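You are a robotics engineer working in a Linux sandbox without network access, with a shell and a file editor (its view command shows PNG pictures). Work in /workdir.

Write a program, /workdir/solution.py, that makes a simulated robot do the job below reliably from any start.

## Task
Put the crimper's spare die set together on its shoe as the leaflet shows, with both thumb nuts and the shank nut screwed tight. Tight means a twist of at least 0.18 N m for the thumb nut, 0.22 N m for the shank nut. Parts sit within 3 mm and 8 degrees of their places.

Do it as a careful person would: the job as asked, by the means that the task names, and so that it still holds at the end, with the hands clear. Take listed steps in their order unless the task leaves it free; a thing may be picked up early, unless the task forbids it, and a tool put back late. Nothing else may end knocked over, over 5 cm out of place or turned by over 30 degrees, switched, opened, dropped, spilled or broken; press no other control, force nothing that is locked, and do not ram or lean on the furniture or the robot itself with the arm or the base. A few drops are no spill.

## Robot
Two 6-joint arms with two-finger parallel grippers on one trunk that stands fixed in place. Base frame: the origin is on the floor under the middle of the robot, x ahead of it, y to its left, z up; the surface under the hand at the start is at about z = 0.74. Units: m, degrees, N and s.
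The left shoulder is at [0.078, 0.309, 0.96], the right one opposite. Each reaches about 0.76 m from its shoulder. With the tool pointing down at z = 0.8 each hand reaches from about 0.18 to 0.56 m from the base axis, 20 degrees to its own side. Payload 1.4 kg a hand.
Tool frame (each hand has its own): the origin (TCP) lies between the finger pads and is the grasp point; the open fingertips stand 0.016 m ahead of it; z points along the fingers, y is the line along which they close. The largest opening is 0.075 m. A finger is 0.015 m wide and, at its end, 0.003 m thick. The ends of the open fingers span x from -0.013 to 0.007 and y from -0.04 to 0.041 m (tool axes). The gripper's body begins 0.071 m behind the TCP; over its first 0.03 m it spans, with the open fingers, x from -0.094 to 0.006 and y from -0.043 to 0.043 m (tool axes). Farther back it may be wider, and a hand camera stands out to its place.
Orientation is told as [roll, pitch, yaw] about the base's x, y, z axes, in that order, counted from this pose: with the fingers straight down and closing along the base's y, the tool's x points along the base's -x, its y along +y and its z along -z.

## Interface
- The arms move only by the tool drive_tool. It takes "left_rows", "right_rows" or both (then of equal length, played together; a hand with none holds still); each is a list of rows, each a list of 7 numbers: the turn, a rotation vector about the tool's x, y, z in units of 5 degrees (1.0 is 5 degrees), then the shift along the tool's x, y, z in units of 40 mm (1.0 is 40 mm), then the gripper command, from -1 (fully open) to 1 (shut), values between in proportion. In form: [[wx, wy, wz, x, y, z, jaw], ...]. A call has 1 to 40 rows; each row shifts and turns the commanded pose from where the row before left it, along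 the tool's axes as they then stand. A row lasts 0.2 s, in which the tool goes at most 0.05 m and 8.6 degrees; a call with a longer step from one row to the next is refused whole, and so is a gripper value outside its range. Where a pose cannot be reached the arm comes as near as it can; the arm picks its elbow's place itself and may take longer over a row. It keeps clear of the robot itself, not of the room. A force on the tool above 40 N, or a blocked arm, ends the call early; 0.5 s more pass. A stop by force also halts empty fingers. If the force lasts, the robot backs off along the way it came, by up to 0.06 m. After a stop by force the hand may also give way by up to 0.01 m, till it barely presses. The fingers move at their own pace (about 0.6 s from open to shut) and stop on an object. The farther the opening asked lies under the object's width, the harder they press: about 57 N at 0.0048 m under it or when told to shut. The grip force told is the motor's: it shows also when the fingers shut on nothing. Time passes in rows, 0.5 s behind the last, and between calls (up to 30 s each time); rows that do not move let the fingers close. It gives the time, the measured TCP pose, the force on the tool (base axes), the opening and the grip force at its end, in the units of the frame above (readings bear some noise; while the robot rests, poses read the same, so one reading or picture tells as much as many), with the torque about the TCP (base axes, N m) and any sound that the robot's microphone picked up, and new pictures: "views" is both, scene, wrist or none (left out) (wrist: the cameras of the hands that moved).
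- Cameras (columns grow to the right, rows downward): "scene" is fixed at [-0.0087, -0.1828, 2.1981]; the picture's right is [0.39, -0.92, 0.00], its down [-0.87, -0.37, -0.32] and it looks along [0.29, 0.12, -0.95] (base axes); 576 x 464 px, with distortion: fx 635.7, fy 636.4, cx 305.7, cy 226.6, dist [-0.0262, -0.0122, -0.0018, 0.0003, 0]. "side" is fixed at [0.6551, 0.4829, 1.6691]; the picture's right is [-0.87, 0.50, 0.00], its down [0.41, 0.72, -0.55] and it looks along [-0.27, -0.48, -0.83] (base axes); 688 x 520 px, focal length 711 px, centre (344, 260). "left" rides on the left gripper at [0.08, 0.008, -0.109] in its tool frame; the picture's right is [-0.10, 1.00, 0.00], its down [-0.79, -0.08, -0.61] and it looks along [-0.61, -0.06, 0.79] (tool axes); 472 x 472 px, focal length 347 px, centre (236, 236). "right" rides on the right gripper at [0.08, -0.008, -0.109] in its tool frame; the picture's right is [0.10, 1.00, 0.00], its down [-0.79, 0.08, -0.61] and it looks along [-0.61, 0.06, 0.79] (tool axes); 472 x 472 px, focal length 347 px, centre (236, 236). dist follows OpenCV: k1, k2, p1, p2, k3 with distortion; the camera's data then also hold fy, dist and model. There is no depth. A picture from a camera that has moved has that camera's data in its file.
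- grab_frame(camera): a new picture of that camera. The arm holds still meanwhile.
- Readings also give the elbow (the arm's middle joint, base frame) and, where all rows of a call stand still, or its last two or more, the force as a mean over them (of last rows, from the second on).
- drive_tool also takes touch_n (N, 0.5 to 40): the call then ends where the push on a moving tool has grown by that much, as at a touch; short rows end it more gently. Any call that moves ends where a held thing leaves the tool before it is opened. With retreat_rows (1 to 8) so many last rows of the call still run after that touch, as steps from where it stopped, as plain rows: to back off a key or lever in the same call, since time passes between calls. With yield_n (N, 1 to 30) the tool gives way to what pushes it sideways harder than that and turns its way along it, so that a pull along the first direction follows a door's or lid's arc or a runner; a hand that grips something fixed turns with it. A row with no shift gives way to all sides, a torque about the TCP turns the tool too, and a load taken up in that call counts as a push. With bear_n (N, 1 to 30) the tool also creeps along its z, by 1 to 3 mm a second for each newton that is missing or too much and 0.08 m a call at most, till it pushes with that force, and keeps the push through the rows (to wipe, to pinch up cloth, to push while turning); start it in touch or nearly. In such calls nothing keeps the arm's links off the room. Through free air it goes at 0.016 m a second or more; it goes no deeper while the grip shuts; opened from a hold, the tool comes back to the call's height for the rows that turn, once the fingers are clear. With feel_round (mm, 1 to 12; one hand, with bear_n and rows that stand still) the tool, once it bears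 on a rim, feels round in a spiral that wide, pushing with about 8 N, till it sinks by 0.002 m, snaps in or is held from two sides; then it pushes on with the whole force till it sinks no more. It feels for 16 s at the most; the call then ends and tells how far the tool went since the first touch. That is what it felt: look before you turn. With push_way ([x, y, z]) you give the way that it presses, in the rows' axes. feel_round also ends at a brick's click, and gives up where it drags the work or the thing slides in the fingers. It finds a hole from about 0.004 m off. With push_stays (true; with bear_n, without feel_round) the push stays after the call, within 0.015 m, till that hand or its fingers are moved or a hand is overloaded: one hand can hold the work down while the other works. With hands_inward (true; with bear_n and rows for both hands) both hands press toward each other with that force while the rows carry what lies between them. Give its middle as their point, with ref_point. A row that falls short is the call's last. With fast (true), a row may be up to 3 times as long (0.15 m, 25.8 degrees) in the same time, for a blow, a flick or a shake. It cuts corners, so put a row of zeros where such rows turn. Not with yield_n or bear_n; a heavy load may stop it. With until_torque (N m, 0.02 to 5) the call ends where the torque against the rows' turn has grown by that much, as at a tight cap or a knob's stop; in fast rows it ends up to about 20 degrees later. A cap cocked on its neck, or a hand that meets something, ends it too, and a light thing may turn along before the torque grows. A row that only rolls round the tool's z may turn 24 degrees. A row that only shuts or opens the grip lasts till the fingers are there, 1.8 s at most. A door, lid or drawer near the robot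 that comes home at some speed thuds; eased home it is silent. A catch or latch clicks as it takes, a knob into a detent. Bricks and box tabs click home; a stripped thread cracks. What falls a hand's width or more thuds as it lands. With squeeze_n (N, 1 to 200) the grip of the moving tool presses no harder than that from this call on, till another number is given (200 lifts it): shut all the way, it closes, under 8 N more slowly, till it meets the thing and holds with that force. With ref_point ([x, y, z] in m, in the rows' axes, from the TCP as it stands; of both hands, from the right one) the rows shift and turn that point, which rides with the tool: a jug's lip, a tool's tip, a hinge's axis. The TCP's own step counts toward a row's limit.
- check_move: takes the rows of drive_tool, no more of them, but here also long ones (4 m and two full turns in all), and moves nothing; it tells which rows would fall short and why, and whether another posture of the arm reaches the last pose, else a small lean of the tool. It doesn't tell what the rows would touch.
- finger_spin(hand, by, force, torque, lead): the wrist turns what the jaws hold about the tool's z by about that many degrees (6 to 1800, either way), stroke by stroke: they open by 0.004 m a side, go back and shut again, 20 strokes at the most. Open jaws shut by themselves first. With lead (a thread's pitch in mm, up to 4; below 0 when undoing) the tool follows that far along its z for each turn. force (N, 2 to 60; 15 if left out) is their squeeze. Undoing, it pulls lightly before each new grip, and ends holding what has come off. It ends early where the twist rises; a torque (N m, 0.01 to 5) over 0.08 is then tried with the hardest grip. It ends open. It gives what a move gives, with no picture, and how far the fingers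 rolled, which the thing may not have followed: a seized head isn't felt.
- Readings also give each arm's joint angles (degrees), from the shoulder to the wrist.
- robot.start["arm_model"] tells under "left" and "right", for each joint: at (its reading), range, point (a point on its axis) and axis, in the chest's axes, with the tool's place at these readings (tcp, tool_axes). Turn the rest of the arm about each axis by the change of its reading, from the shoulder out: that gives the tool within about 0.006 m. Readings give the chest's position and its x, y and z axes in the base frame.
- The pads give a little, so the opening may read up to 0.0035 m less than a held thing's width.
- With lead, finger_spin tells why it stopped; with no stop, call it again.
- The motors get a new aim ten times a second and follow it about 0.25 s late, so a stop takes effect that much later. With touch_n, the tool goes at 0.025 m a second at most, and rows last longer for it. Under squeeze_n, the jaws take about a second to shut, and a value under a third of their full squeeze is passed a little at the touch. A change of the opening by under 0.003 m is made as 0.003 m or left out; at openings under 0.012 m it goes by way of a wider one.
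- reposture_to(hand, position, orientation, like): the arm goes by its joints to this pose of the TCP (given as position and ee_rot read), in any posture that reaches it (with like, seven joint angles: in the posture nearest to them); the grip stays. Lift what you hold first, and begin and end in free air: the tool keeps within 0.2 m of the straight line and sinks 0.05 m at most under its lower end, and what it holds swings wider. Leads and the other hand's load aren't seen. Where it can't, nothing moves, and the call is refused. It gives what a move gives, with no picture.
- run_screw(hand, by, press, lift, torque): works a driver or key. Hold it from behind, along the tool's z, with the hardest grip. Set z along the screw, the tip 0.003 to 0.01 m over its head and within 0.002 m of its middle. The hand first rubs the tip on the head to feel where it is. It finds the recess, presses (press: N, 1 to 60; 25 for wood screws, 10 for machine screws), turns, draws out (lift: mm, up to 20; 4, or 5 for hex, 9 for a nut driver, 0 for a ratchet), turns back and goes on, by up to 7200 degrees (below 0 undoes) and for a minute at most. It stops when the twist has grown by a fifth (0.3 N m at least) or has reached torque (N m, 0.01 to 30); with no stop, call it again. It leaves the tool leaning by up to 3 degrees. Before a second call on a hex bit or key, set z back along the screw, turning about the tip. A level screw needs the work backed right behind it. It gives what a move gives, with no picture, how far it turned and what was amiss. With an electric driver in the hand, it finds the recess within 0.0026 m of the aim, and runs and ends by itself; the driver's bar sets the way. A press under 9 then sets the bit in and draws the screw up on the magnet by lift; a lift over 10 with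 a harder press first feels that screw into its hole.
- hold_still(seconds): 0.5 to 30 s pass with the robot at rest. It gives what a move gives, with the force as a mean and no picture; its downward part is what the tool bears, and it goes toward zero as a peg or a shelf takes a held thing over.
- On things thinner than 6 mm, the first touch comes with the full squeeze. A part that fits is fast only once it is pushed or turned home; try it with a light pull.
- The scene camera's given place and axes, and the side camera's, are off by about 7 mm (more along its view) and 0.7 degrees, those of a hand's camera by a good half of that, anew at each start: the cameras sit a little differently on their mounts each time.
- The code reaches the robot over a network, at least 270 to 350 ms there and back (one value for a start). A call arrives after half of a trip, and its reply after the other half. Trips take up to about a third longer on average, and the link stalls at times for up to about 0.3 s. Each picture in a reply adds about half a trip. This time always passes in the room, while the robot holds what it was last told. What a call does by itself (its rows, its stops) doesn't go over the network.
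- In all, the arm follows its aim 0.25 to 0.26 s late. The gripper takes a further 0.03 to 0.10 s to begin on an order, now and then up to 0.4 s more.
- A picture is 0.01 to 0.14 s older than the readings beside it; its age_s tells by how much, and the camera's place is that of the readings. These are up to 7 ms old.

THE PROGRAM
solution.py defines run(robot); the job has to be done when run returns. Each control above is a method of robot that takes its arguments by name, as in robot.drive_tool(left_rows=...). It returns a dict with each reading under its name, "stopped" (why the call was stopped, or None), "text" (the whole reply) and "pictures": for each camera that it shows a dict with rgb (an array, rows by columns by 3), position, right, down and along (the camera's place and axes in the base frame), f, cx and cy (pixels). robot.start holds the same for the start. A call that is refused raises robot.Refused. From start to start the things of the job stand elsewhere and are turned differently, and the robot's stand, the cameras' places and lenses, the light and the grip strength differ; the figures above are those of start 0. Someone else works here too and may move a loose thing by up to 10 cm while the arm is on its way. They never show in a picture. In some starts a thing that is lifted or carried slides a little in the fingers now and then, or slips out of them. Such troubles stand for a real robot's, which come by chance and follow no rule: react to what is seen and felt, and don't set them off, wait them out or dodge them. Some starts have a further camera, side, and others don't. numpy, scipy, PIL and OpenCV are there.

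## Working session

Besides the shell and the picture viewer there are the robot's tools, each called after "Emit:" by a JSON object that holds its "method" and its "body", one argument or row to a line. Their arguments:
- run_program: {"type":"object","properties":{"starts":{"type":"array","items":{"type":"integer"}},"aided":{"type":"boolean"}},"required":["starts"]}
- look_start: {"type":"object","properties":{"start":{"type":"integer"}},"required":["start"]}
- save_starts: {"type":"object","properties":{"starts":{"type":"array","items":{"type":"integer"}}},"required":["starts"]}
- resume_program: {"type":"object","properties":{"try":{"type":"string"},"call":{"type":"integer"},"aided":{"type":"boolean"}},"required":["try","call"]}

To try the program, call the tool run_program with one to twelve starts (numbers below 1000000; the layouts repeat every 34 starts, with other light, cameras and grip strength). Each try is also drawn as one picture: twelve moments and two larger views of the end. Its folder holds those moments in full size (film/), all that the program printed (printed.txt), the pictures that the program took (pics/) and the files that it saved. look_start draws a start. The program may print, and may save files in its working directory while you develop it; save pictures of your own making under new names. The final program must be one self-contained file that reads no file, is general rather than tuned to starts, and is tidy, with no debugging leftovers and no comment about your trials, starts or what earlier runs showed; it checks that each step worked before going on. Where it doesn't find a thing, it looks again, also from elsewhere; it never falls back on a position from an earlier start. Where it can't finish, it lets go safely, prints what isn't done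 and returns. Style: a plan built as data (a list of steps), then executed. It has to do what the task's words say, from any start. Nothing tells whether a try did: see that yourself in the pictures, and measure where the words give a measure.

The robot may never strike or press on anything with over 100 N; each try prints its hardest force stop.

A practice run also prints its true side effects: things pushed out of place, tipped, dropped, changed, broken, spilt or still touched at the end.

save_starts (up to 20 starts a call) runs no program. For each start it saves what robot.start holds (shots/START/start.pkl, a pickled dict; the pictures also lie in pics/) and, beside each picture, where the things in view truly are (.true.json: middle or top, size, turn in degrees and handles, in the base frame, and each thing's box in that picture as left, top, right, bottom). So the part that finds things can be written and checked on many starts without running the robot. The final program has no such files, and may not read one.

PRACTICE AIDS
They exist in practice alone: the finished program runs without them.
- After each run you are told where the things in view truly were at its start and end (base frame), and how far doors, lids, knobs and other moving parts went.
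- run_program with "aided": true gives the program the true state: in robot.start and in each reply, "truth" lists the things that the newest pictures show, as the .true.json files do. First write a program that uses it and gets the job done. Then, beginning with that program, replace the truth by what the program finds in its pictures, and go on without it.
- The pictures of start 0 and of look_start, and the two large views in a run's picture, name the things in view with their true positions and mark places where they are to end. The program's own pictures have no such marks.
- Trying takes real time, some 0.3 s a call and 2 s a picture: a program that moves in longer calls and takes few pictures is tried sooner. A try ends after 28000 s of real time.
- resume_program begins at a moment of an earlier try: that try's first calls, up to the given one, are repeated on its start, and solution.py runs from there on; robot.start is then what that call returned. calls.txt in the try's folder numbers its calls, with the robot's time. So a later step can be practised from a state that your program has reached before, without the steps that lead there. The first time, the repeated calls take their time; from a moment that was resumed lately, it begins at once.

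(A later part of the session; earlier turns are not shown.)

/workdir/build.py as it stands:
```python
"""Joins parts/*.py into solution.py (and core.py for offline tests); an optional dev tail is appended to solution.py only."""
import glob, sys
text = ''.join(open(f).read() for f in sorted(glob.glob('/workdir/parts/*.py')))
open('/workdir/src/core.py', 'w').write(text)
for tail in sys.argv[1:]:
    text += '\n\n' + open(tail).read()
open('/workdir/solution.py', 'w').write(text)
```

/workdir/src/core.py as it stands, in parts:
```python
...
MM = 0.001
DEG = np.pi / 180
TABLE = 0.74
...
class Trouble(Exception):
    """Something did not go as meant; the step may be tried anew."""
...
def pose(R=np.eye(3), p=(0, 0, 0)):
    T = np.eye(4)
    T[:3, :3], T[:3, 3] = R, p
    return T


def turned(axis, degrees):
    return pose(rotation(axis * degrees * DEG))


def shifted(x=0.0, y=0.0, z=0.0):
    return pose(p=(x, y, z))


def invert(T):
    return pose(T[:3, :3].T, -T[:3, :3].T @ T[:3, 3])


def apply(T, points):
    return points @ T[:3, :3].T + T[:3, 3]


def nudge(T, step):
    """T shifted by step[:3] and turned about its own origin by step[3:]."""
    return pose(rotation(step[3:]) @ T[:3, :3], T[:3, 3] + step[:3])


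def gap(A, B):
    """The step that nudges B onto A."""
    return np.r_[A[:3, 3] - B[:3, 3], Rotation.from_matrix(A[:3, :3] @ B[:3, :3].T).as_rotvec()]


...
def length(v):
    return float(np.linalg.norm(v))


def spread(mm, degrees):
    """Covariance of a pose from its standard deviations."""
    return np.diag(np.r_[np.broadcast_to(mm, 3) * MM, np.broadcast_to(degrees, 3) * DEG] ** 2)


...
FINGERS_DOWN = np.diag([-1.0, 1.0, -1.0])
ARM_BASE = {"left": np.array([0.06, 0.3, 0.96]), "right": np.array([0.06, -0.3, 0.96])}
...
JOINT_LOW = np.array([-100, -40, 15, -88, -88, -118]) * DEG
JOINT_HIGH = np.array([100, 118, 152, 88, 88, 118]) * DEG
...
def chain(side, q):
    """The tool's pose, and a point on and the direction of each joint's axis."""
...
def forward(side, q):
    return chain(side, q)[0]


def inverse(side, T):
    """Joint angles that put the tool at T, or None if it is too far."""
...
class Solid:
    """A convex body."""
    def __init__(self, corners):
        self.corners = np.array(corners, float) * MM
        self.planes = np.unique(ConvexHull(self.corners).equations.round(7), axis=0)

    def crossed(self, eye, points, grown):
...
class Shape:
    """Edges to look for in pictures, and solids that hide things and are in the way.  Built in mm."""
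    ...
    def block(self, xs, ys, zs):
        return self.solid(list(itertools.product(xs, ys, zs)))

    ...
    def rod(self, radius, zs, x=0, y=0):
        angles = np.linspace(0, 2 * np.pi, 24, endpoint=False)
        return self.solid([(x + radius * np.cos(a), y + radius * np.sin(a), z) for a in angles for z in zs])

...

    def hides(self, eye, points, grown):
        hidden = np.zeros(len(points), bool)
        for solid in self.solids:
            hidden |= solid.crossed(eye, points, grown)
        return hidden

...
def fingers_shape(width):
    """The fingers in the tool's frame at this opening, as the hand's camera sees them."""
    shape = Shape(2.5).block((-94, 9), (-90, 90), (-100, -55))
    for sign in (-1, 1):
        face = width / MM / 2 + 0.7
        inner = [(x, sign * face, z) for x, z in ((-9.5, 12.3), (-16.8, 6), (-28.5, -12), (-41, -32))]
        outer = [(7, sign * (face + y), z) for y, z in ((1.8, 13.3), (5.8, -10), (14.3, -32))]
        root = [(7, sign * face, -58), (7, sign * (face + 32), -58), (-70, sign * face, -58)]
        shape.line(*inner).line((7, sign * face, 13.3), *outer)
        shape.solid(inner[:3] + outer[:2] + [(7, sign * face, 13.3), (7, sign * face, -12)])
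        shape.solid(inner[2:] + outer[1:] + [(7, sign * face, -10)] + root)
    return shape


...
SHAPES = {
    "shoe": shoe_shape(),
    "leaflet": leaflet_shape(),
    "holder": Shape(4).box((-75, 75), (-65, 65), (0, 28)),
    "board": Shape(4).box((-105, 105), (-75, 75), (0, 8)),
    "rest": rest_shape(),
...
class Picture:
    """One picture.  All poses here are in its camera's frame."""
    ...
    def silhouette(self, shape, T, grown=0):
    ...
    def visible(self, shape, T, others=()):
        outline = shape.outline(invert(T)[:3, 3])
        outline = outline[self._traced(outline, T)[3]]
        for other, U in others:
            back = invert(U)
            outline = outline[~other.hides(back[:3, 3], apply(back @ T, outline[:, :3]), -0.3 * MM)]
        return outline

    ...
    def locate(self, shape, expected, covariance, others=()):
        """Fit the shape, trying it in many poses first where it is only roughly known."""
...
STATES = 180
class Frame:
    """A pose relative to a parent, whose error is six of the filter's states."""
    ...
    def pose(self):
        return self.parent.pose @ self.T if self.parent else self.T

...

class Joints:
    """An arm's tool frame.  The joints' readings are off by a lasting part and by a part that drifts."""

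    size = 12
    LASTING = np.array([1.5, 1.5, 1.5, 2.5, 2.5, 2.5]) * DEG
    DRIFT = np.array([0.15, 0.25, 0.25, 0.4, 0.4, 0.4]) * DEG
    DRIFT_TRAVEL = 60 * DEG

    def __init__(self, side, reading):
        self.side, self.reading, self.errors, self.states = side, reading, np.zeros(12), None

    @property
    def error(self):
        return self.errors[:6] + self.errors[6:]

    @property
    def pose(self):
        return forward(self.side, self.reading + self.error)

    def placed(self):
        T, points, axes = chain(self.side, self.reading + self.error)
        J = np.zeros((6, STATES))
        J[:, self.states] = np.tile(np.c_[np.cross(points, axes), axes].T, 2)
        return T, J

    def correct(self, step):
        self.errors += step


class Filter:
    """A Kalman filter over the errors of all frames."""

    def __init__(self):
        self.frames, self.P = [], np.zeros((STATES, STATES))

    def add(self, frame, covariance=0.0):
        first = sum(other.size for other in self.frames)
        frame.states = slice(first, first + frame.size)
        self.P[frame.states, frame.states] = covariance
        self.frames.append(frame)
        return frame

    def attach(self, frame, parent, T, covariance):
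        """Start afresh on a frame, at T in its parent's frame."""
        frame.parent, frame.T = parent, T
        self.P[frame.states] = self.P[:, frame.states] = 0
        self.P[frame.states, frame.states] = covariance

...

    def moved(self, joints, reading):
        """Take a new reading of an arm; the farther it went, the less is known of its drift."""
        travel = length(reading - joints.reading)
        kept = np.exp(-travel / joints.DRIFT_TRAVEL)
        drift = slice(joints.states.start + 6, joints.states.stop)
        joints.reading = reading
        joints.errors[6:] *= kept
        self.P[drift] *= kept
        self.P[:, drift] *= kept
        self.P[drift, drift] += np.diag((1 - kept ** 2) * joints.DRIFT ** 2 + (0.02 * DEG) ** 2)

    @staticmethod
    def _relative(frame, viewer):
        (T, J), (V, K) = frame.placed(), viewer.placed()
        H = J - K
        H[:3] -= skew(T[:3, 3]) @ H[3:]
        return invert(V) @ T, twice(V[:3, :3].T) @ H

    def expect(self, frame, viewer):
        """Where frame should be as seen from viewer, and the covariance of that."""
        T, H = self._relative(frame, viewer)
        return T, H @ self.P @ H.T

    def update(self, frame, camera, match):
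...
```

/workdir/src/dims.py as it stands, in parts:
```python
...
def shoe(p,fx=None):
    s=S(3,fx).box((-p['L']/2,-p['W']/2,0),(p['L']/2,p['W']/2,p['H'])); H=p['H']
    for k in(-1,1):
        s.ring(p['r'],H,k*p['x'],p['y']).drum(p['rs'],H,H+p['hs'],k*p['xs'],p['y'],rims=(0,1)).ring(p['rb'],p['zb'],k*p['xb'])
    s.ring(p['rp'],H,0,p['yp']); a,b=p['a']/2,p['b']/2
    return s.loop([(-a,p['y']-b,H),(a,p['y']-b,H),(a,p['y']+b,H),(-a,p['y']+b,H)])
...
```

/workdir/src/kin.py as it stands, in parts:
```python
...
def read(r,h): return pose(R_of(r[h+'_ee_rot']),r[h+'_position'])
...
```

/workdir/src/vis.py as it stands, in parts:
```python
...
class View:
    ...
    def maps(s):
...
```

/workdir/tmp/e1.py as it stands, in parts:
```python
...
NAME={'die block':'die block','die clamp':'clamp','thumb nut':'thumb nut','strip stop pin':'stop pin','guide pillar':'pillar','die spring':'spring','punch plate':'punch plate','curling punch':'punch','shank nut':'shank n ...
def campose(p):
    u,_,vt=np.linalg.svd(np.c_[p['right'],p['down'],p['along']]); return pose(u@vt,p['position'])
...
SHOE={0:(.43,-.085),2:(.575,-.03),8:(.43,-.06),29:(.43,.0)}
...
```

View /workdir/tmp/a.png

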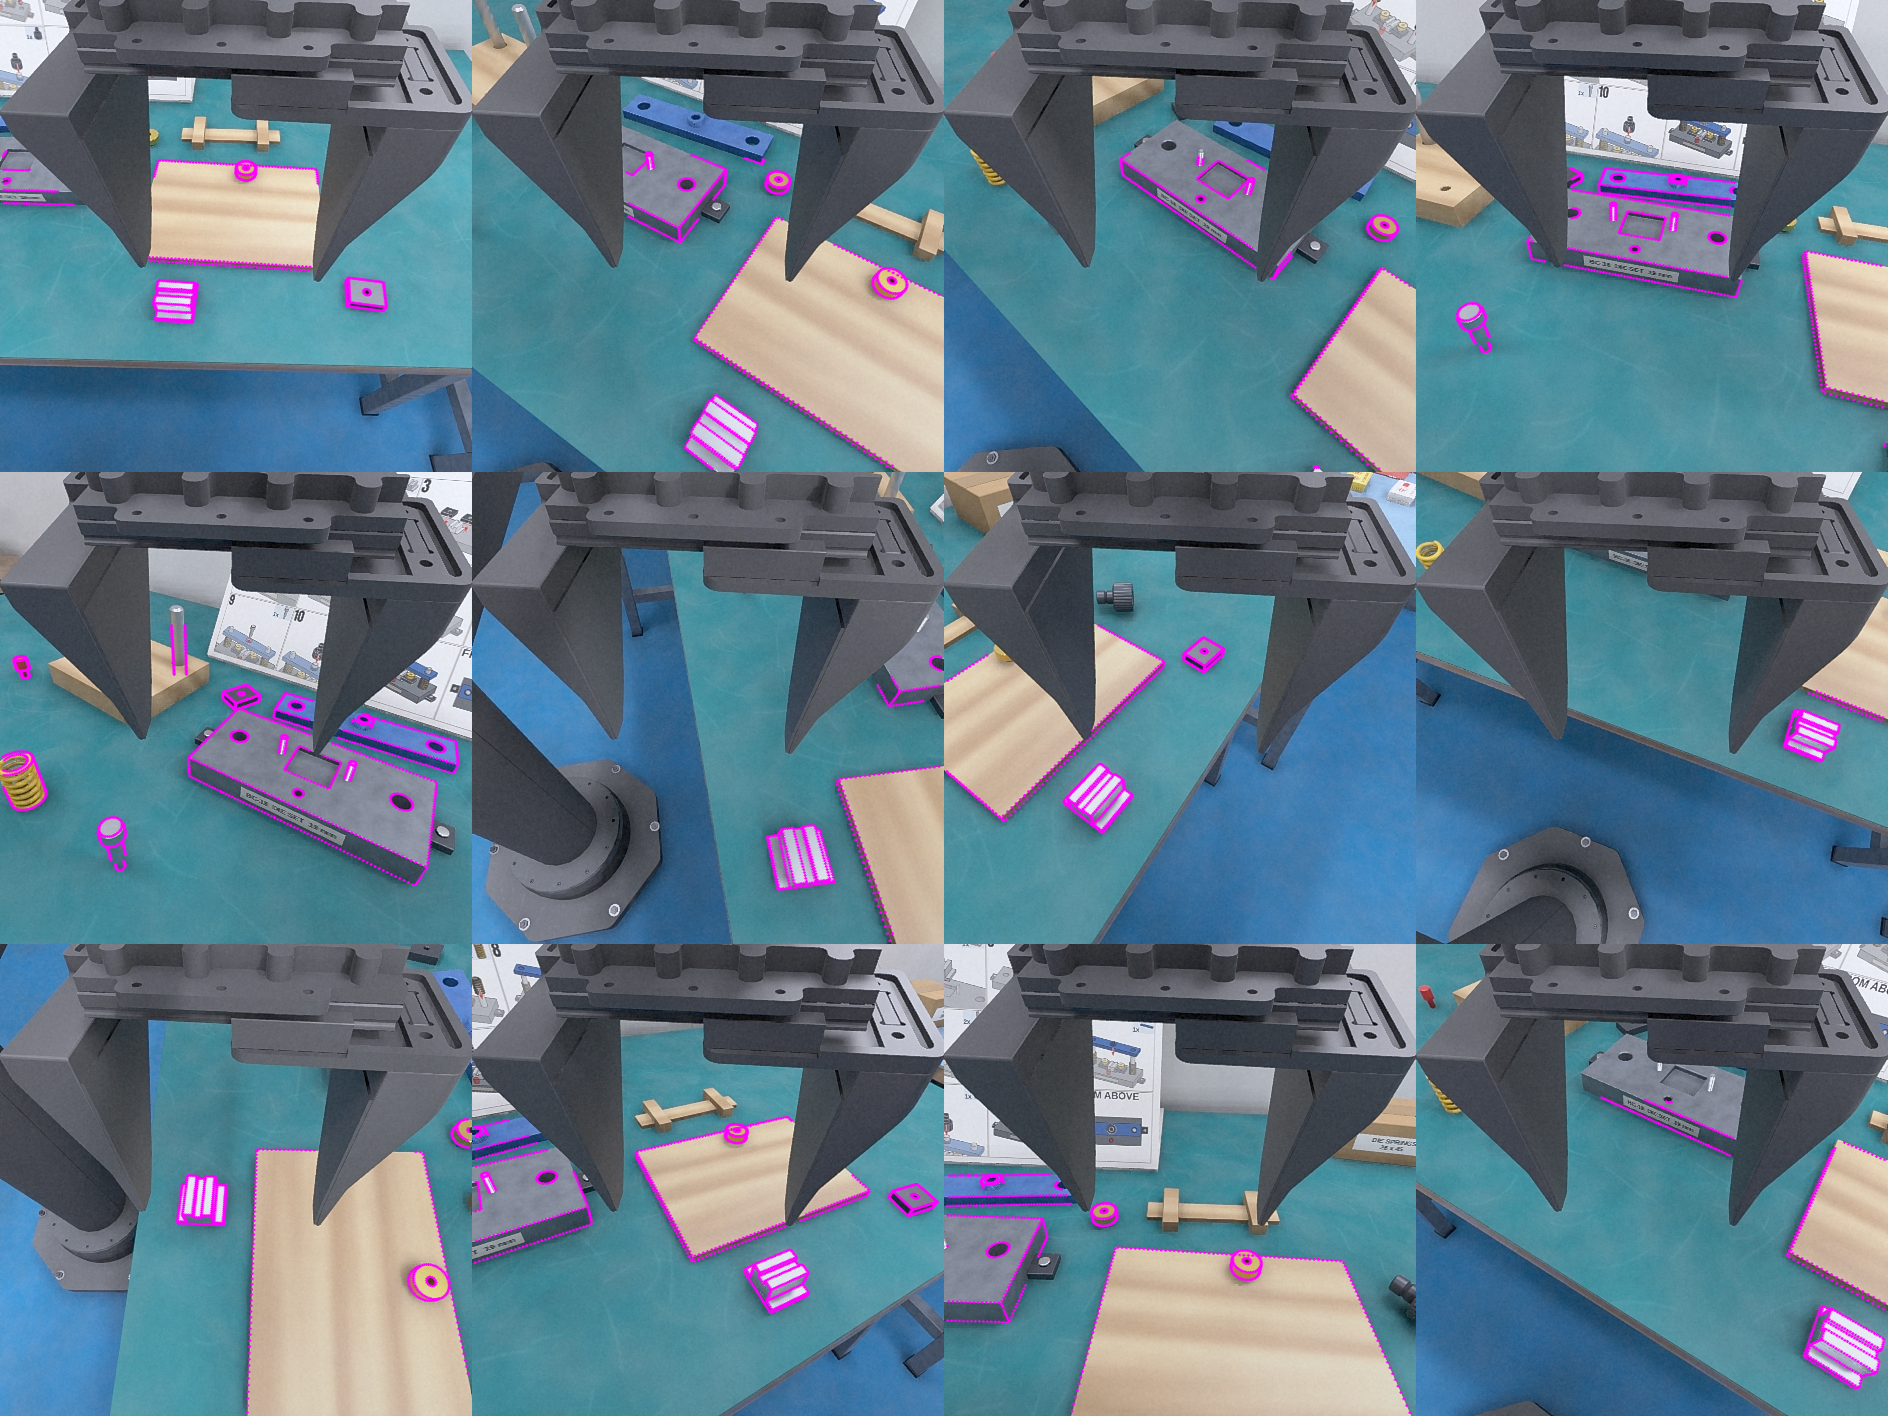

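```bash
cd /workdir && cat > tmp/e2.py <<'E'
import sys; sys.path.insert(0,'/workdir/src'); sys.path.insert(0,'/workdir/tmp')
from e1 import *
import core
def collect(run):
    Joints.DRIFT=np.array([.5,.6,.6,.8,.8,.8])*DEG; Joints.DRIFT_TRAVEL=2*DEG
    log=pickle.load(open(f'runs/{run}/log.pkl','rb')); st=log[0][2]; F=Filter(); arms={};cams={};side={}
    for h in ARM_BASE:
        arms[h]=F.add(Joints(h,inverse(h,kin.read(st,h))),np.diag(np.r_[Joints.LASTING,Joints.DRIFT]**2)); side[h]=np.zeros(6)
        cams[h]=F.add(Frame()); F.attach(cams[h],arms[h],invert(kin.read(st,h))@campose(st['pictures'][h]),spread(3,0.3))
        pic=Picture(st['pictures'][h]); T,C=F.expect(arms[h],cams[h]); m=pic.locate(fingers_shape(st[h+'_width']),T,C); F.update(arms[h],cams[h],m)
    things=[]
    for t in st['truth']:
        if t['name'] in NAME and t['tilt']==0:
            f=F.add(Frame()); f.name=NAME[t['name']]; f.shape=SHAPES[f.name]
            F.attach(f,None,shifted(*t['centre'][:2],t['foot_top_z'][0])@turned(Z,t['yaw']),spread((.4,.4,.2),(.1,.1,.3))); things.append(f)
    f=F.add(Frame()); f.name='shoe'; f.shape=SHAPES['shoe']; F.attach(f,None,shifted(*SHOE[int(run.split('start')[1])],TABLE)@turned(Z,-90),spread((15,15,.01),(.01,.01,2))); things.append(f)
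    out={h:[] for h in arms}
    for rep in range(2):
      for h,q,r in log[1:]:
        if q is None: continue
        new=inverse(h,kin.read(r,h)); d=new-arms[h].reading; side[h]=np.clip(side[h]+d/(0.4*DEG),-1,1)
        F.moved(arms[h],new)
        if h not in r['pictures'] or r.get('what')=='jaw': continue
        pic=Picture(r['pictures'][h]); pic.free=~pic.silhouette(fingers_shape(r[h+'_width']),invert(cams[h].T),3)
        B={f:F.expect(f,cams[h]) for f in things};n=0
        for f in sorted(things,key=lambda f:-len(pic.visible(f.shape,B[f][0]))*f.shape.spacing):
            T,C=F.expect(f,cams[h])
            if T[2,3]>0.45 or len(pic.visible(f.shape,T))<25: continue
            others=[(o.shape,invert(cams[h].pose)@o.pose) for o in things if o is not f and length(o.pose[:3,3]-f.pose[:3,3])<0.2]
            m=pic.locate(f.shape,T,C,others); d=gap(m.T,T); chi=d@np.linalg.solve(C+spread(.1,.1),d)
            if m.support>0.5 and chi<30: F.update(f,cams[h],m); n+=1
        s=arms[h].states; A=np.c_[np.eye(6),np.eye(6)]
        if rep and n>=2: out[h].append((new/DEG,arms[h].error/DEG,np.sqrt(np.diag(A@F.P[s,s]@A.T))/DEG,side[h].copy()))
    return out
res={}
for run in ['005_start0','005_start2','005_start8','005_start29','006_start29']:
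    res[run]=o=collect(run)
    for h in o:
        Q,E,SD,S=map(np.array,zip(*o[h])); txt=[]
        for j in range(6):
            A=np.c_[np.ones(len(Q)),S[:,j],(Q[:,j]-Q[:,j].mean())/50]; c=np.linalg.lstsq(A,E[:,j],rcond=None)[0]
            txt.append('b%5.2f k%5.2f (%.2f>%.2f)'%(c[1],c[2],E[:,j].std(),np.std(E[:,j]-A@c)))
        print(run,h[0],len(Q),'|'.join(txt))
pickle.dump(res,open('tmp/err.pkl','wb'))
for q,e,sd,s in res['005_start2']['right'][-8:]: print(q,e,sd,s)
E
python tmp/e2.py
```

```text
005_start0 l 11 b-0.28 k 1.16 (0.32>0.14)|b-0.07 k 0.89 (0.29>0.23)|b-0.19 k 0.00 (0.41>0.37)|b-0.06 k-1.56 (0.38>0.23)|b-0.25 k 2.18 (0.37>0.34)|b-0.22 k 0.06 (0.31>0.24)
005_start0 r 19 b-0.17 k 1.47 (0.35>0.10)|b-0.04 k 1.33 (0.29>0.20)|b 0.02 k-0.74 (0.26>0.20)|b-0.02 k-1.24 (0.27>0.21)|b-0.02 k-1.04 (0.27>0.26)|b-0.19 k 0.06 (0.39>0.35)
005_start2 l 11 b-0.19 k 1.13 (0.28>0.10)|b-0.07 k 0.34 (0.14>0.12)|b 0.07 k-0.88 (0.26>0.11)|b 0.00 k-0.60 (0.17>0.14)|b 0.05 k-0.90 (0.25>0.25)|b-0.09 k-0.05 (0.23>0.20)
005_start2 r 20 b-0.11 k-1.00 (0.31>0.13)|b 0.01 k 0.24 (0.16>0.16)|b-0.01 k 0.90 (0.30>0.22)|b 0.12 k-0.73 (0.33>0.31)|b-0.09 k-1.26 (0.32>0.29)|b 0.03 k 0.05 (0.27>0.26)
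005_start8 l 12 b-0.14 k 0.27 (0.16>0.12)|b-0.02 k-0.02 (0.08>0.08)|b 0.11 k-0.72 (0.25>0.18)|b-0.15 k-0.05 (0.18>0.10)|b-0.08 k-0.39 (0.20>0.18)|b-0.07 k-0.05 (0.17>0.14)
005_start8 r 20 b-0.11 k-0.24 (0.17>0.10)|b-0.02 k 0.45 (0.12>0.10)|b-0.04 k 0.83 (0.25>0.18)|b 0.04 k 0.15 (0.21>0.20)|b-0.02 k-2.84 (0.39>0.34)|b 0.01 k-0.02 (0.15>0.15)
005_start29 l 12 b-0.26 k 1.61 (0.38>0.12)|b-0.02 k 0.46 (0.15>0.13)|b 0.06 k-1.09 (0.32>0.15)|b-0.03 k-0.92 (0.31>0.24)|b 0.01 k-0.23 (0.31>0.31)|b-0.22 k-0.04 (0.41>0.33)
005_start29 r 19 b-0.12 k 0.21 (0.17>0.13)|b-0.03 k 0.12 (0.12>0.11)|b 0.03 k 0.18 (0.18>0.18)|b-0.05 k-0.54 (0.22>0.20)|b-0.00 k-2.09 (0.30>0.27)|b-0.07 k 0.02 (0.17>0.15)
006_start29 l 18 b-0.12 k 1.35 (0.50>0.09)|b 0.14 k 0.53 (0.29>0.18)|b 0.08 k-1.09 (0.44>0.17)|b 0.09 k-1.06 (0.68>0.46)|b-0.01 k-0.20 (0.44>0.43)|b-0.04 k-0.02 (0.38>0.37)
006_start29 r 16 b-0.07 k-0.10 (0.21>0.19)|b-0.05 k 0.01 (0.17>0.17)|b 0.12 k 0.11 (0.30>0.30)|b-0.17 k-0.27 (0.45>0.42)|b-0.04 k 0.00 (0.28>0.28)|b-0.05 k-0.27 (0.33>0.26)
[33.83 32.19 85.82 62.25  0.62  3.93] [-0.78  2.31 -3.66  4.4  -2.31  3.74] [0.13 0.25 0.41 0.37 0.2  0.3 ] [ 1.    1.    0.25  1.    1.   -0.42]
[34.73 33.5  84.43 63.35  1.51  4.73] [-0.74  2.38 -3.72  4.34 -2.48  3.99] [0.15 0.25 0.43 0.39 0.21 0.3 ] [ 1.  1. -1.  1.  1.  1.]
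[34.31 33.45 84.46 63.2   1.19  4.61] [-0.41  2.44 -3.7   4.36 -2.27  4.03] [0.14 0.24 0.41 0.38 0.2  0.3 ] [-0.06  0.89 -0.81  0.62  0.21  0.69]
[33.41 32.93 85.96 61.88  0.45  3.81] [-0.37  2.33 -3.66  4.49 -2.1   3.89] [0.14 0.25 0.41 0.38 0.21 0.31] [-1.   -0.42  1.   -1.   -1.   -1.  ]
[32.41 32.02 86.64 60.96 -0.42  2.81] [-0.47  2.3  -3.47  4.39 -1.98  3.73] [0.13 0.24 0.39 0.35 0.19 0.3 ] [-1. -1.  1. -1. -1. -1.]
[31.68 31.6  87.03 60.62 -1.33  2.08] [-0.43  2.29 -3.49  4.34 -1.96  3.81] [0.12 0.24 0.38 0.35 0.19 0.3 ] [-1. -1.  1. -1. -1. -1.]
[32.05 31.63 87.   61.02 -1.11  2.15] [-0.74  2.23 -3.49  4.28 -2.17  3.78] [0.12 0.24 0.38 0.35 0.19 0.3 ] [-0.05 -0.74  0.59  0.16 -0.46 -0.8 ]
[33.03 31.62 86.67 61.25 -0.72  2.83] [-0.8   2.24 -3.52  4.36 -2.17  3.73] [0.13 0.24 0.39 0.35 0.19 0.3 ] [ 1.   -0.77 -0.24  0.75  0.51  0.88]
```

```bash
cd /workdir && cat > tmp/k.py <<'E'
import sys; sys.path.insert(0,'/workdir/src')
from core import *
import kin,pickle
np.set_printoptions(linewidth=220,suppress=True,precision=2)
for run in ['005_start0','005_start2','005_start8','005_start29']:
    log=pickle.load(open(f'runs/{run}/log.pkl','rb')); E=[];TAU=[]
    for h,q,r in log[1:]:
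        if q is None: continue
        m=inverse(h,kin.read(r,h)); T,pts,ax=chain(h,m); J=np.c_[np.cross(ax,T[:3,3]-pts),ax]
        TAU.append(J@np.r_[r[h+'_contact_force'],r[h+'_wrist_torque']]); E.append(m-q)
    E,TAU=np.array(E),np.array(TAU)
    print(run,[(round(np.polyfit(E[:,j],TAU[:,j],1)[0],1),round(np.corrcoef(E[:,j],TAU[:,j])[0,1],2)) for j in range(6)])
E
python tmp/k.py | sed 's/np.float64//g'; sed -n '/== punch plate/,/== thumb/p' tmp/tab.txt | grep -v ' t0 ' | tr '\n' ';' | cut -c1-3500
```

```text
005_start0 [((5.2), (0.12)), ((-3.1), (-0.24)), ((21.1), (0.67)), ((-10.4), (-0.3)), ((0.6), (0.04)), ((-0.3), (-0.05))]
005_start2 [((17.4), (0.37)), ((-5.5), (-0.38)), ((27.5), (0.65)), ((-15.1), (-0.36)), ((3.6), (0.28)), ((1.0), (0.2))]
005_start8 [((5.3), (0.17)), ((-10.0), (-0.47)), ((22.6), (0.51)), ((-6.1), (-0.16)), ((3.3), (0.22)), ((0.1), (0.03))]
005_start29 [((18.9), (0.42)), ((-9.8), (-0.57)), ((33.8), (0.7)), ((-12.0), (-0.3)), ((3.4), (0.26)), ((1.3), (0.28))]
== punch plate;0 [0.528, -0.388, 0.763] y100 t8 z[0.74, 0.787];1 [0.317, -0.01, 0.754] y140 t3 z[0.74, 0.769];4 [0.445, -0.152, 0.756] y0 t3 z[0.74, 0.771];5 [0.69, -0.332, 0.76] y-62 t6 z[0.74, 0.78];6 [0.62, -0.325, 0.761] y103 t7 z[0.74, 0.781];7 [0.606, -0.291, 0.759] y3 t5 z[0.74, 0.777];8 [0.518, -0.185, 0.757] y-102 t4 z[0.74, 0.775];9 [0.598, -0.429, 0.758] y35 t29 z[0.74, 0.777];10 [0.61, -0.368, 0.757] y-20 t23 z[0.74, 0.774];12 [0.671, -0.082, 0.759] y-109 t5 z[0.74, 0.777];13 [0.455, -0.459, 0.756] y-129 t3 z[0.74, 0.771];14 [0.645, -0.35, 0.76] y4 t6 z[0.74, 0.78];15 [0.498, -0.058, 0.756] y-177 t3 z[0.74, 0.772];18 [0.604, -0.282, 0.754] y171 t2 z[0.74, 0.768];19 [0.569, -0.273, 0.76] y19 t12 z[0.74, 0.78];21 [0.585, -0.173, 0.757] y-151 t22 z[0.74, 0.774];23 [0.339, -0.374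, 0.755] y-72 t14 z[0.74, 0.769];24 [0.621, -0.41, 0.762] y-28 t7 z[0.74, 0.783];25 [0.572, -0.262, 0.764] y-96 t10 z[0.747, 0.78];26 [0.565, -0.008, 0.757] y-153 t4 z[0.74, 0.775];27 [0.632, -0.342, 0.761] y-40 t8 z[0.74, 0.782];28 [0.537, -0.066, 0.759] y-92 t5 z[0.74, 0.778];31 [0.512, -0.371, 0.758] y-121 t5 z[0.74, 0.776];== shank nut;0 [0.254, -0.439, 0.757] y-132 t92 z[0.739, 0.775];1 [0.289, -0.16, 0.757] y-178 t92 z[0.732, 0.782];2 [0.554, -0.452, 0.757] y35 t92 z[0.739, 0.775];3 [0.397, -0.356, 0.757] y-40 t92 z[0.739, 0.775];4 [0.354, -0.283, 0.756] y-152 t114 z[0.727, 0.785];5 [0.492, -0.342, 0.757] y135 t92 z[0.739, 0.775];6 [0.326, -0.181, 0.757] y24 t92 z[0.737, 0.777];7 [0.275, -0.22, 0.765] y-126 t92 z[0.747, 0.783];8 [0.35, -0.113, 0.757] y-100 t92 z[0.739, 0.775];9 [0.445, -0.496, 0.757] y7 t92 z[0.739, 0.775];10 [0.486, -0.22, 0.765] y166 t92 z[0.747, 0.783];11 [0.359, -0.049, 0.757] y17 t92 z[0.739, 0.775];12 [0.499, -0.103, 0.765] y78 t92 z[0.747, 0.783];13 [0.363, -0.277, 0.765] y157 t92 z[0.747, 0.783];14 [0.59, -0.113, 0.757] y168 t92 z[0.739, 0.775];15 [0.412, -0.306, 0.757] y-122 t92 z[0.739, 0.775];16 [0.326, -0.435, 0.757] y160 t92 z[0.739, 0.775];17 [0.327, 0.025, 0.757] y5 t92 z[0.739, 0.775];18 [0.237, -0.268, 0.757] y-41 t92 z[0.739, 0.775];19 [0.269, -0.043, 0.757] y-17 t92 z[0.739, 0.775];20 [0.404, -0.424, 0.757] y57 t92 z[0.739, 0.775];21 [0.361, -0.119, 0.765] y81 t92 z[0.747, 0.783];22 [0.421, -0.251, 0.765] y105 t92 z[0.747, 0.783];23 [0.366, -0.175, 0.765] y54 t92 z[0.747, 0.783];24 [0.303, -0.331, 0.757] y-157 t92 z[0.739, 0.775];25 [0.502, -0.323, 0.765] y-84 t92 z[0.747, 0.783];26 [0.596, 0.121, 0.757] y91 t92 z[0.739, 0.775];27 [0.529, -0.157, 0.757] y-168 t95 z[0.735, 0.778];28 [0.279, 0.005, 0.757] y-3 t92 z[0.739, 0.775];29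 [0.272, -0.158, 0.757] y87 t92 z[0.739, 0.775];30 [0.547, -0.124, 0.756] y-57 t114 z[0.726, 0.787];31 [0.324, -0.083, 0.757] y-180 t92 z[0.739, 0.775];32 [0.493, -0.416, 0.757] y-179 t92 z[0.739, 0.775];33 [0.358, -0.163, 0.757] y35 t92 z[0.739, 0.775];== strip stop pin;8 [0.502, -0.005, 0.747] y-76 t90 z[0.738, 0.755];== thumb nut;
```

```bash
cd /workdir/parts && python - <<'E'
import re
s=open('40_estimate.py').read()
a=s.index('class Joints:'); b=s.index('class Filter:')
s=s[:a]+'''class Joints:
    """An arm's tool frame.  Each joint's reading is off by an offset, a slope, backlash and a drift."""

    size = 24
    MIDDLE = np.array([0, 30, 90, 50, 0, 0]) * DEG
    OFFSET = np.array([1.5, 1.8, 2.2, 2.8, 2.8, 2.8]) * DEG
    SLOPE = np.array([0.025, 0.02, 0.02, 0.025, 0.025, 0.006])
    BACKLASH = np.array([0.17, 0.02, 0.0, 0.02, 0.08, 0.1]) * DEG
    DRIFT = np.array([0.12, 0.18, 0.2, 0.3, 0.3, 0.3]) * DEG
    DRIFT_TRAVEL = 60 * DEG
    PRIOR = np.diag(np.r_[OFFSET, SLOPE, np.full(6, 0.08 * DEG), DRIFT] ** 2)

    def __init__(self, side, reading):
        self.side, self.reading, self.heading, self.states = side, reading, np.zeros(6), None
        self.terms = np.array([np.zeros(6), np.zeros(6), self.BACKLASH, np.zeros(6)])

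    def _weights(self, q, heading):
        drift = np.exp(-length(q - self.reading) / self.DRIFT_TRAVEL)
        return np.array([np.ones(6), q - self.MIDDLE, -heading, np.full(6, drift)])

    def true(self, reading, heading):
        """The true angles at this reading, with the joints last moved the ways of heading."""
        return reading + (self._weights(reading, heading) * self.terms).sum(axis=0)

    def reading_for(self, q, heading=np.zeros(6)):
        rough = q - self.terms[0] - self.terms[1] * (q - self.MIDDLE)
        return rough + q - self.true(rough, heading)

    @property
    def q(self):
        return self.true(self.reading, self.heading)

    @property
    def pose(self):
        return forward(self.side, self.q)

    def placed(self):
        T, points, axes = chain(self.side, self.q)
        J = np.zeros((6, STATES))
        J[:, self.states] = (np.tile(np.c_[np.cross(points, axes), axes].T, 4)
                             * self._weights(self.reading, self.heading).ravel())
        return T, J

    def correct(self, step):
        self.terms += step.reshape(4, 6)


'''+s[b:]
a=s.index('    def moved('); b=s.index('    @staticmethod')
s=s[:a]+'''    def moved(self, joints, reading):
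        """Take a new reading of an arm; the farther it went, the less is known of its drift."""
        kept = np.exp(-length(reading - joints.reading) / joints.DRIFT_TRAVEL)
        drift = slice(joints.states.stop - 6, joints.states.stop)
        joints.reading = reading
        joints.terms[3] *= kept
        self.P[drift] *= kept
        self.P[:, drift] *= kept
        self.P[drift, drift] += np.diag((1 - kept ** 2) * joints.DRIFT ** 2 + (0.04 * DEG) ** 2)

'''+s[b:]
open('40_estimate.py','w').write(s)
s=open('20_shapes.py').read()
s=s.replace('Shape(2.5).block((-94, 9), (-90, 90), (-100, -55))','Shape(2.5).block((-20, 9), (-90, 90), (-100, -55))')
s=s.replace('''        self.planes = np.unique(ConvexHull(self.corners).equations.round(7), axis=0)
''','''        hull = ConvexHull(self.corners)
        self.planes, self.triangles = np.unique(hull.equations.round(7), axis=0), self.corners[hull.simplices]

    def skin(self, spacing):
        """Points all over the surface, about spacing mm apart."""
        points = []
        for triangle in self.triangles:
            steps = int(np.linalg.norm(triangle - np.roll(triangle, 1, axis=0), axis=1).max() / MM / spacing * 2) + 1
            shares = [(i, j, steps - i - j) for i in range(steps + 1) for j in range(steps + 1 - i)]
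            points.append(np.array(shares) @ triangle / steps)
        points = np.vstack(points)
        return np.vstack([self.corners, points[np.unique(np.round(points / MM / spacing), axis=0, return_index=True)[1]]])

    def contains(self, points):
        return (points @ self.planes[:, :3].T + self.planes[:, 3] < 0).all(axis=1)
''')
s=s.replace('''    def hides(self, eye, points, grown):''','''    def skin(self, spacing):
        return np.vstack([solid.skin(spacing) for solid in self.solids])

    def hides(self, eye, points, grown):''')
open('20_shapes.py','w').write(s)
E
cat > 25_kinds.py <<'E'


# ------------------------------------------------------------------ kinds of things

@dataclass
class Pinch:
    """A place to take a part, in its frame (mm): the fingers meet at centre, along axis."""
    centre: tuple
    axis: np.ndarray
    width: float
    depths: tuple = (8, 4)
    cost: float = 0.0


@dataclass(eq=False)
class Kind:
    name: str
    shape: Shape
    colours: tuple
    pinches: tuple = ()
    round: bool = False
    reversible: bool = False
    weight: float = 0.0

    @property
    def height(self):
        return self.shape.corners[:, 2].max()

    def equivalents(self, T):
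        """The poses in which the part looks just as it does at T."""
        if not self.round:
            poses = [T, T @ turned(Z, 180)]
        elif abs(T[2, 2]) > 0.95:
            poses = [T @ turned(Z, angle) for angle in range(0, 360, 15)]
        else:
            level = np.arctan2(T[2, 1], T[2, 0]) / DEG
            poses = [T @ turned(Z, level), T @ turned(Z, level + 180)]
        over = shifted(z=self.height) @ turned(Y, 180)
        return poses + [U @ over for U in poses if self.reversible]


SHOE = Kind("shoe", SHAPES["shoe"], ("grey",))
LEAFLET = Kind("leaflet", SHAPES["leaflet"], ("grey",))
HOLDER = Kind("holder", SHAPES["holder"], ("wood",))
BOARD = Kind("board", SHAPES["board"], ("wood",))
REST = Kind("rest", SHAPES["rest"], ("wood",))
BLOCK = Kind("die block", SHAPES["die block"], ("grey",),
             (Pinch((0, 0, 15), X, 24, (7, 4)), Pinch((0, 0, 12), Y, 36, (8, 4), 0.3)))
CLAMP = Kind("clamp", SHAPES["clamp"], ("grey",),
             (Pinch((0, 0, 7), Y, 28, (4.5, 3)), Pinch((0, 0, 8), X, 36, (5, 3))), reversible=True)
THUMB_NUT = Kind("thumb nut", SHAPES["thumb nut"], ("yellow",), (Pinch((0, 0, 10), Y, 24.6, (6, 3.5)),), round=True)
PIN = Kind("stop pin", SHAPES["stop pin"], ("red",), (Pinch((0, 0, 20), Y, 14, (6, 3)),), round=True)
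PILLAR = Kind("pillar", SHAPES["pillar"], ("grey",), (Pinch((0, 0, 76), Y, 16, (10, 5)),), round=True, reversible=True)
SPRING = Kind("spring", SHAPES["spring"], ("yellow",), (Pinch((0, 0, 32), Y, 26, (10, 6)),), round=True,
              reversible=True)
PLATE = Kind("punch plate", SHAPES["punch plate"], ("blue",),
             (Pinch((0, 0, 8), Y, 40, (5, 3)), Pinch((0, 0, 17), X, 20.4, (3,), 1.0)))
PUNCH = Kind("punch", SHAPES["punch"], ("grey",), (Pinch((0, 0, 42), Y, 16, (4,)),), round=True)
SHANK_NUT = Kind("shank nut", SHAPES["shank nut"], ("grey",),
                 (Pinch((0, 0, 14), Y, 34, (8, 4)), Pinch((0, 0, 36), Y, 15.8, (8, 4), 0.3)), round=True)


class Thing(Frame):
    def __init__(self, kind):
        super().__init__()
        self.kind, self.shape = kind, kind.shape
        self.known = False
        self.seated = False
        self.match = None
E
python - <<'E'
import re
s=open('/workdir/parts/25_kinds.py').read()
a=s.index('class Thing(Frame)')
open('/workdir/parts/25_kinds.py','w').write(s[:a].rstrip()+'\n')
E
cat > 50_arm.py <<'E'


# ------------------------------------------------------------------ arms

def axes_pose(shot):
    u, _, vt = np.linalg.svd(np.c_[shot["right"], shot["down"], shot["along"]])
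    return pose(u @ vt, shot["position"])


def read_pose(reply, side):
    R = Rotation.from_euler("xyz", reply[side + "_ee_rot"], degrees=True).as_matrix() @ FINGERS_DOWN
    return pose(R, reply[side + "_position"])


class Arm:
    """Drives one arm along paths of true joint angles, leading each joint by its friction."""

    OPEN = 0.075
    FRICTION = np.array([0.22, 0.7, 0.48, 0.38, 0.38, 0.4]) * DEG
    STIFFNESS = np.array([80, 80, 80, 10, 10, 10.0])

    def __init__(self, robot, side, filter):
        self.robot, self.side, self.filter = robot, side, filter
        self.aim = read_pose(robot.start, side)
        self.joints = filter.add(Joints(side, inverse(side, self.aim)), Joints.PRIOR)
        self.camera = filter.add(Frame())
        mount = invert(self.aim) @ axes_pose(robot.start["pictures"][side])
        filter.attach(self.camera, self.joints, mount, spread(3, 0.3))
        self.wanted, self.lead = self.joints.q, np.zeros(6)
        self.opening, self.width = self.OPEN, robot.start[side + "_width"]
        self.held, self.reply = None, robot.start

    @property
    def pose(self):
        return self.joints.pose

    def solve(self, T, margin=1.0):
        """True joint angles for the tool at T, or None if that is not within reach by margin degrees."""
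        q = inverse(self.side, T)
        if q is not None:
            reading = self.joints.reading_for(q)
            if (np.minimum(reading - JOINT_LOW, JOINT_HIGH - reading) > margin * DEG).all():
                return q
        return None

    def reach(self, T):
        q = self.solve(T)
        if q is None:
            raise Trouble(f"the {self.side} arm does not reach")
        return q

    def _rows_to(self, reading, push):
        """Rows that take the commanded pose to where it holds the arm at reading, pressing down by push (N)."""
        T, points, axes = chain(self.side, reading)
        weight = self.held.kind.weight if self.held else 0.0
        torques = np.cross(axes, T[:3, 3] - points)[:, 2] * (weight - push)
        aim = forward(self.side, reading + self.FRICTION * self.lead + torques / self.STIFFNESS)
        step = gap(aim, self.aim)
        count = int(max(length(step[:3]) / 0.048, length(step[3:]) / (8.3 * DEG))) + 1
        rows = []
        for _ in range(count):
            back = self.aim[:3, :3].T
            rows.append([*(back @ step[3:] / count / (5 * DEG)), *(back @ step[:3] / count / 0.04),
                         1 - 2 * self.opening / self.OPEN])
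            self.aim = nudge(self.aim, step / count)
        return [[float(value) for value in row] for row in rows]

    def rows(self, path, pace=1.0, push=0.0):
        """Rows through the joint angles of path; at pace 1 the tool goes about 0.2 m a second."""
        rows = []
        for goal in path:
            step = gap(forward(self.side, goal), forward(self.side, self.wanted))
            size = max(length(step[:3]) / 0.04, length(step[3:]) / (7 * DEG), max(abs(goal - self.wanted)) / (8 * DEG))
            moving = abs(goal - self.wanted) > 0.06 * DEG
            self.lead[moving] = self.joints.heading[moving] = np.sign(goal - self.wanted)[moving]
            for q in np.linspace(self.wanted, goal, int(size / pace) + 2)[1:]:
                rows += self._rows_to(self.joints.reading_for(q, self.joints.heading), push)
            self.wanted = goal
        return rows

    def pause(self, count=1):
        return [[0.0] * 6 + [float(1 - 2 * self.opening / self.OPEN)]] * count

    def drive(self, rows, **options):
        for first in range(0, len(rows), 40):
            self.note(self.robot.drive_tool(**{self.side + "_rows": rows[first:first + 40]}, views="none", **options))
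            if self.reply["stopped"] or any("out of reach" in key for key in self.reply):
                self.aim = read_pose(self.reply, self.side)
                self.wanted, self.lead = self.joints.q, np.zeros(6)
                raise Trouble(f"the {self.side} arm stopped: {self.reply['stopped'] or 'out of reach'}")

    def note(self, reply):
        self.reply, self.width = reply, reply[self.side + "_width"]
        reading = inverse(self.side, read_pose(reply, self.side))
        self.filter.moved(self.joints, self.joints.reading if reading is None else reading)

    def move(self, path, pace=1.0):
        """Go through free air, and correct the commanded pose for what the arm is off at the end."""
        self.drive(self.rows(path, pace) + self.pause())
        miss = gap(self.pose, forward(self.side, self.wanted))
        surely = length(miss[:3]) > 4 * MM or length(miss[3:]) > 1.2 * DEG
        self.aim = nudge(self.aim, miss * (0.9 if surely else 0.2))

    def relax(self):
        """Stop pushing, and stay where the arm is."""
        self.wanted, self.lead = self.joints.q, np.zeros(6)
        return self._rows_to(self.joints.reading, self.held.kind.weight if self.held else 0.0)

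    def fingers(self, opening):
        self.opening = min(opening, self.OPEN)
        return self.pause()

    def picture(self):
        picture = Picture(self.robot.grab_frame(camera=self.side)["pictures"][self.side])
        picture.free = ~picture.silhouette(fingers_shape(self.width), invert(self.camera.T), 2)
        return picture
E
cat > 55_terrain.py <<'E'


# ------------------------------------------------------------------ obstacles

def hand_points():
    """Points on the hand, as three sets: one finger at no opening, the rest of the hand, and a unit ball."""
    tip = [(x, y, z) for xs, ys, z in (((-7, 7), (0, 3), 16), ((-14, 7), (0, 4), 8), ((-29, 7), (0, 7), -10))
           for x in xs for y in ys]
    root = [(x, y, z) for xs, ys, z in (((-29, 7), (0, 7), -10), ((-50, 8), (0, 16), -32), ((-94, 9), (0, 42), -55))
            for x in xs for y in ys]
    body = (Shape(1).block((-98, 12), (-62, 62), (-100, -55)).rod(36, (-200, -100), -44)
            .block((62, 99), (-26, 26), (-132, -92)).block((-20, 70), (-12, 12), (-135, -113)))
    ball = np.array([p for p in itertools.product((-1, 0, 1), repeat=3) if any(p)], float)
    return (np.vstack([Solid(tip).skin(4), Solid(root).skin(9)]), body.skin(16),
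            ball / np.linalg.norm(ball, axis=1, keepdims=True))


FINGER, HAND_BODY, BALL = hand_points()


def hand_at(opening):
    finger = FINGER + Y * opening / 2
    return np.vstack([finger, finger * (1, -1, 1), HAND_BODY])


class Terrain:
    """The height of everything on the table, mapped again with each of several margins around it."""

    CORNER, CELLS = np.array([0.0, -0.85]), (1050, 1700)
    MARGINS = (2, 3, 5, 8, 12, 20, 32)
    DECK_EDGE, DECK_TOP = 0.15, 0.9

    def __init__(self, things):
        heights = np.full(self.CELLS, TABLE, np.float32)
        heights[:int(self.DECK_EDGE / MM)] = self.DECK_TOP
        for thing in things:
            for solid in thing.shape.solids:
                self._draw(heights, solid, thing.pose)
        self.maps = []
        for grown in range(1, self.MARGINS[-1] + 1):
            brush = cv2.getStructuringElement(cv2.MORPH_CROSS if grown % 2 else cv2.MORPH_RECT, (3, 3))
            heights = cv2.dilate(heights, brush)
            if grown in self.MARGINS:
                self.maps.append(heights)

    def _draw(self, heights, solid, T):
        cells = np.round((apply(T, solid.corners)[:, :2] - self.CORNER) / MM).astype(np.int32)
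        low, high = np.maximum(cells.min(axis=0), 0), np.minimum(cells.max(axis=0) + 1, self.CELLS)
        if (high <= low).any():
            return
        mask = np.zeros(high - low, np.uint8)
        cv2.fillConvexPoly(mask, cv2.convexHull(np.ascontiguousarray((cells - low)[:, ::-1], np.int32)), 1)
        x, y = (np.mgrid[low[0]:high[0], low[1]:high[1]].T * MM + self.CORNER).T
        top = np.full(x.shape, apply(T, solid.corners)[:, 2].max())
        for a, b, c, d in solid.planes @ invert(T):
            if c > 0.3:
                top = np.minimum(top, -(a * x + b * y + d) / c)
        window = heights[low[0]:high[0], low[1]:high[1]]
        window[:] = np.maximum(window, top * mask)

    def _cells(self, points):
        return tuple(np.clip(np.round((points[:, :2] - self.CORNER) / MM), 0, np.array(self.CELLS) - 1).astype(int).T)

    def height(self, points, margin):
        """The highest ground within margin mm of each point."""
        return self.maps[self.MARGINS.index(margin)][self._cells(points)]

    def clearance(self, points):
        """The widest margin (mm) that all these points keep."""
        rows, columns = self._cells(points)
        z = points[:, 2]
        for margin, heights in zip(self.MARGINS[::-1], self.maps[::-1]):
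            near = z < heights[rows, columns] + margin * MM
            if not near.any():
                return margin
            rows, columns, z = rows[near], columns[near], z[near]
        return 0

    def room(self, side, q, points):
        """The clearance of an arm at q whose hand, with its load, is made of points."""
        T, joints, _ = chain(side, q)
        centres = [joints[4], joints[3], 0.7 * joints[3] + 0.3 * joints[2], 0.4 * joints[3] + 0.6 * joints[2]]
        return self.clearance(np.vstack([apply(T, points)] + [centre + 0.045 * BALL for centre in centres]))
E
cat > 60_world.py <<'E'


# ------------------------------------------------------------------ the world

class Thing(Frame):
    def __init__(self, kind):
        super().__init__()
        self.kind, self.shape = kind, kind.shape
        self.known = self.seated = False
        self.match, self.missed = None, False


class World:
    """The things on the table, all placed in the shoe's frame, and the arms that look at them."""

    THINGS = (SHOE, LEAFLET, HOLDER, BOARD, REST, PLATE, SPRING, SPRING, PILLAR, PILLAR, SHANK_NUT, BLOCK,
              CLAMP, CLAMP, THUMB_NUT, THUMB_NUT, PIN, PUNCH)

    def __init__(self, robot):
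        self.robot, self.filter = robot, Filter()
        self.arms = [Arm(robot, side, self.filter) for side in ARM_BASE]
        self.things = [self.filter.add(Thing(kind)) for kind in self.THINGS]
        self.shoe = self.things[0]

    def all(self, kind):
        return [thing for thing in self.things if thing.kind is kind]

    def terrain(self, without=None):
        held = [arm.held for arm in self.arms]
        return Terrain([thing for thing in self.things if thing.known and thing not in held and thing is not without])

    def put(self, thing, T, covariance):
        """Note that thing lies at T in the base frame."""
        self.filter.attach(thing, self.shoe, invert(self.shoe.pose) @ T, covariance)
        thing.known = True

    def calibrate_camera(self, arm, picture):
        """Find how the camera sits on the hand from where the fingers show."""
        picture.free[:] = True
        match = picture.locate(fingers_shape(arm.width), *self.filter.expect(arm.joints, arm.camera))
        if match.support > 0.6:
            self.filter.update(arm.joints, arm.camera, match)
        return match.support > 0.6

    def in_front_of(self, shape, T, camera, besides=None):
        """The known things that may hide a shape at T from the camera, with their poses before it."""
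        def cone(shape, T):
            corners = apply(T, shape.corners)
            middle = corners.mean(axis=0)
            radius = np.linalg.norm(corners - middle, axis=1).max()
            return middle / length(middle), np.arcsin(min(1.0, radius / length(middle)))

        back, (way, angle), others = invert(camera.pose), cone(shape, T), []
        for thing in self.things:
            if thing.known and thing is not besides:
                other_way, other_angle = cone(thing.shape, back @ thing.pose)
                if np.arccos(np.clip(way @ other_way, -1, 1)) < angle + other_angle:
                    others.append((thing.shape, back @ thing.pose))
        return others

    def measure(self, thing, picture, camera):
        """Fit one known thing in a picture and, if it is there, learn from that."""
        T, covariance = self.filter.expect(thing, camera)
        others = self.in_front_of(thing.shape, T, camera, thing)
        thing.match = None
        if len(picture.visible(thing.shape, T, others)) < 20:
            return False
        match = picture.locate(thing.shape, T, covariance, others)
        miss = gap(match.T, T)
        if match.count >= 15 and match.support > 0.5 and miss @ np.linalg.solve(covariance + spread(0.3, 0.3), miss) < 30:
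            self.filter.update(thing, camera, match)
            thing.match = match
        return thing.match is not None

    def look(self, arm):
        """Take a picture and measure everything known that it shows, the largest things first."""
        picture, back = arm.picture(), invert(arm.camera.pose)
        shown = {}
        for thing in self.things:
            thing.match = None
            if thing.known and thing.kind is not LEAFLET and length((back @ thing.pose)[:3, 3]) < 0.5:
                shown[thing] = len(picture.visible(thing.shape, back @ thing.pose)) * thing.shape.spacing
        for thing in sorted(shown, key=lambda thing: -shown[thing] * (3 if thing is self.shoe else 1)):
            if shown[thing]:
                self.measure(thing, picture, arm.camera)
        return picture
E
cd .. && python build.py && python -c "
import sys,time; sys.path.insert(0,'src'); t=time.time()
from core import *
print(time.time()-t,len(FINGER),len(HAND_BODY))
t=time.time(); T=Terrain([]); print(time.time()-t)
P=hand_at(.03); q=np.array([0,.3,1.6,1.2,0,0])
t=time.time()
for i in range(200): T.room('left',q,P)
print((time.time()-t)/200); t=time.time()
for i in range(200): inverse('left',shifted(.3,.3,.8)@pose(FINGERS_DOWN))
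print((time.time()-t)/200); t=time.time(); fingers_shape(.03); print(time.time()-t)
"
```

```text
0.5716617107391357 357 509
0.1361079216003418
0.0004117763042449951
6.905198097229004e-05
0.003531932830810547
```

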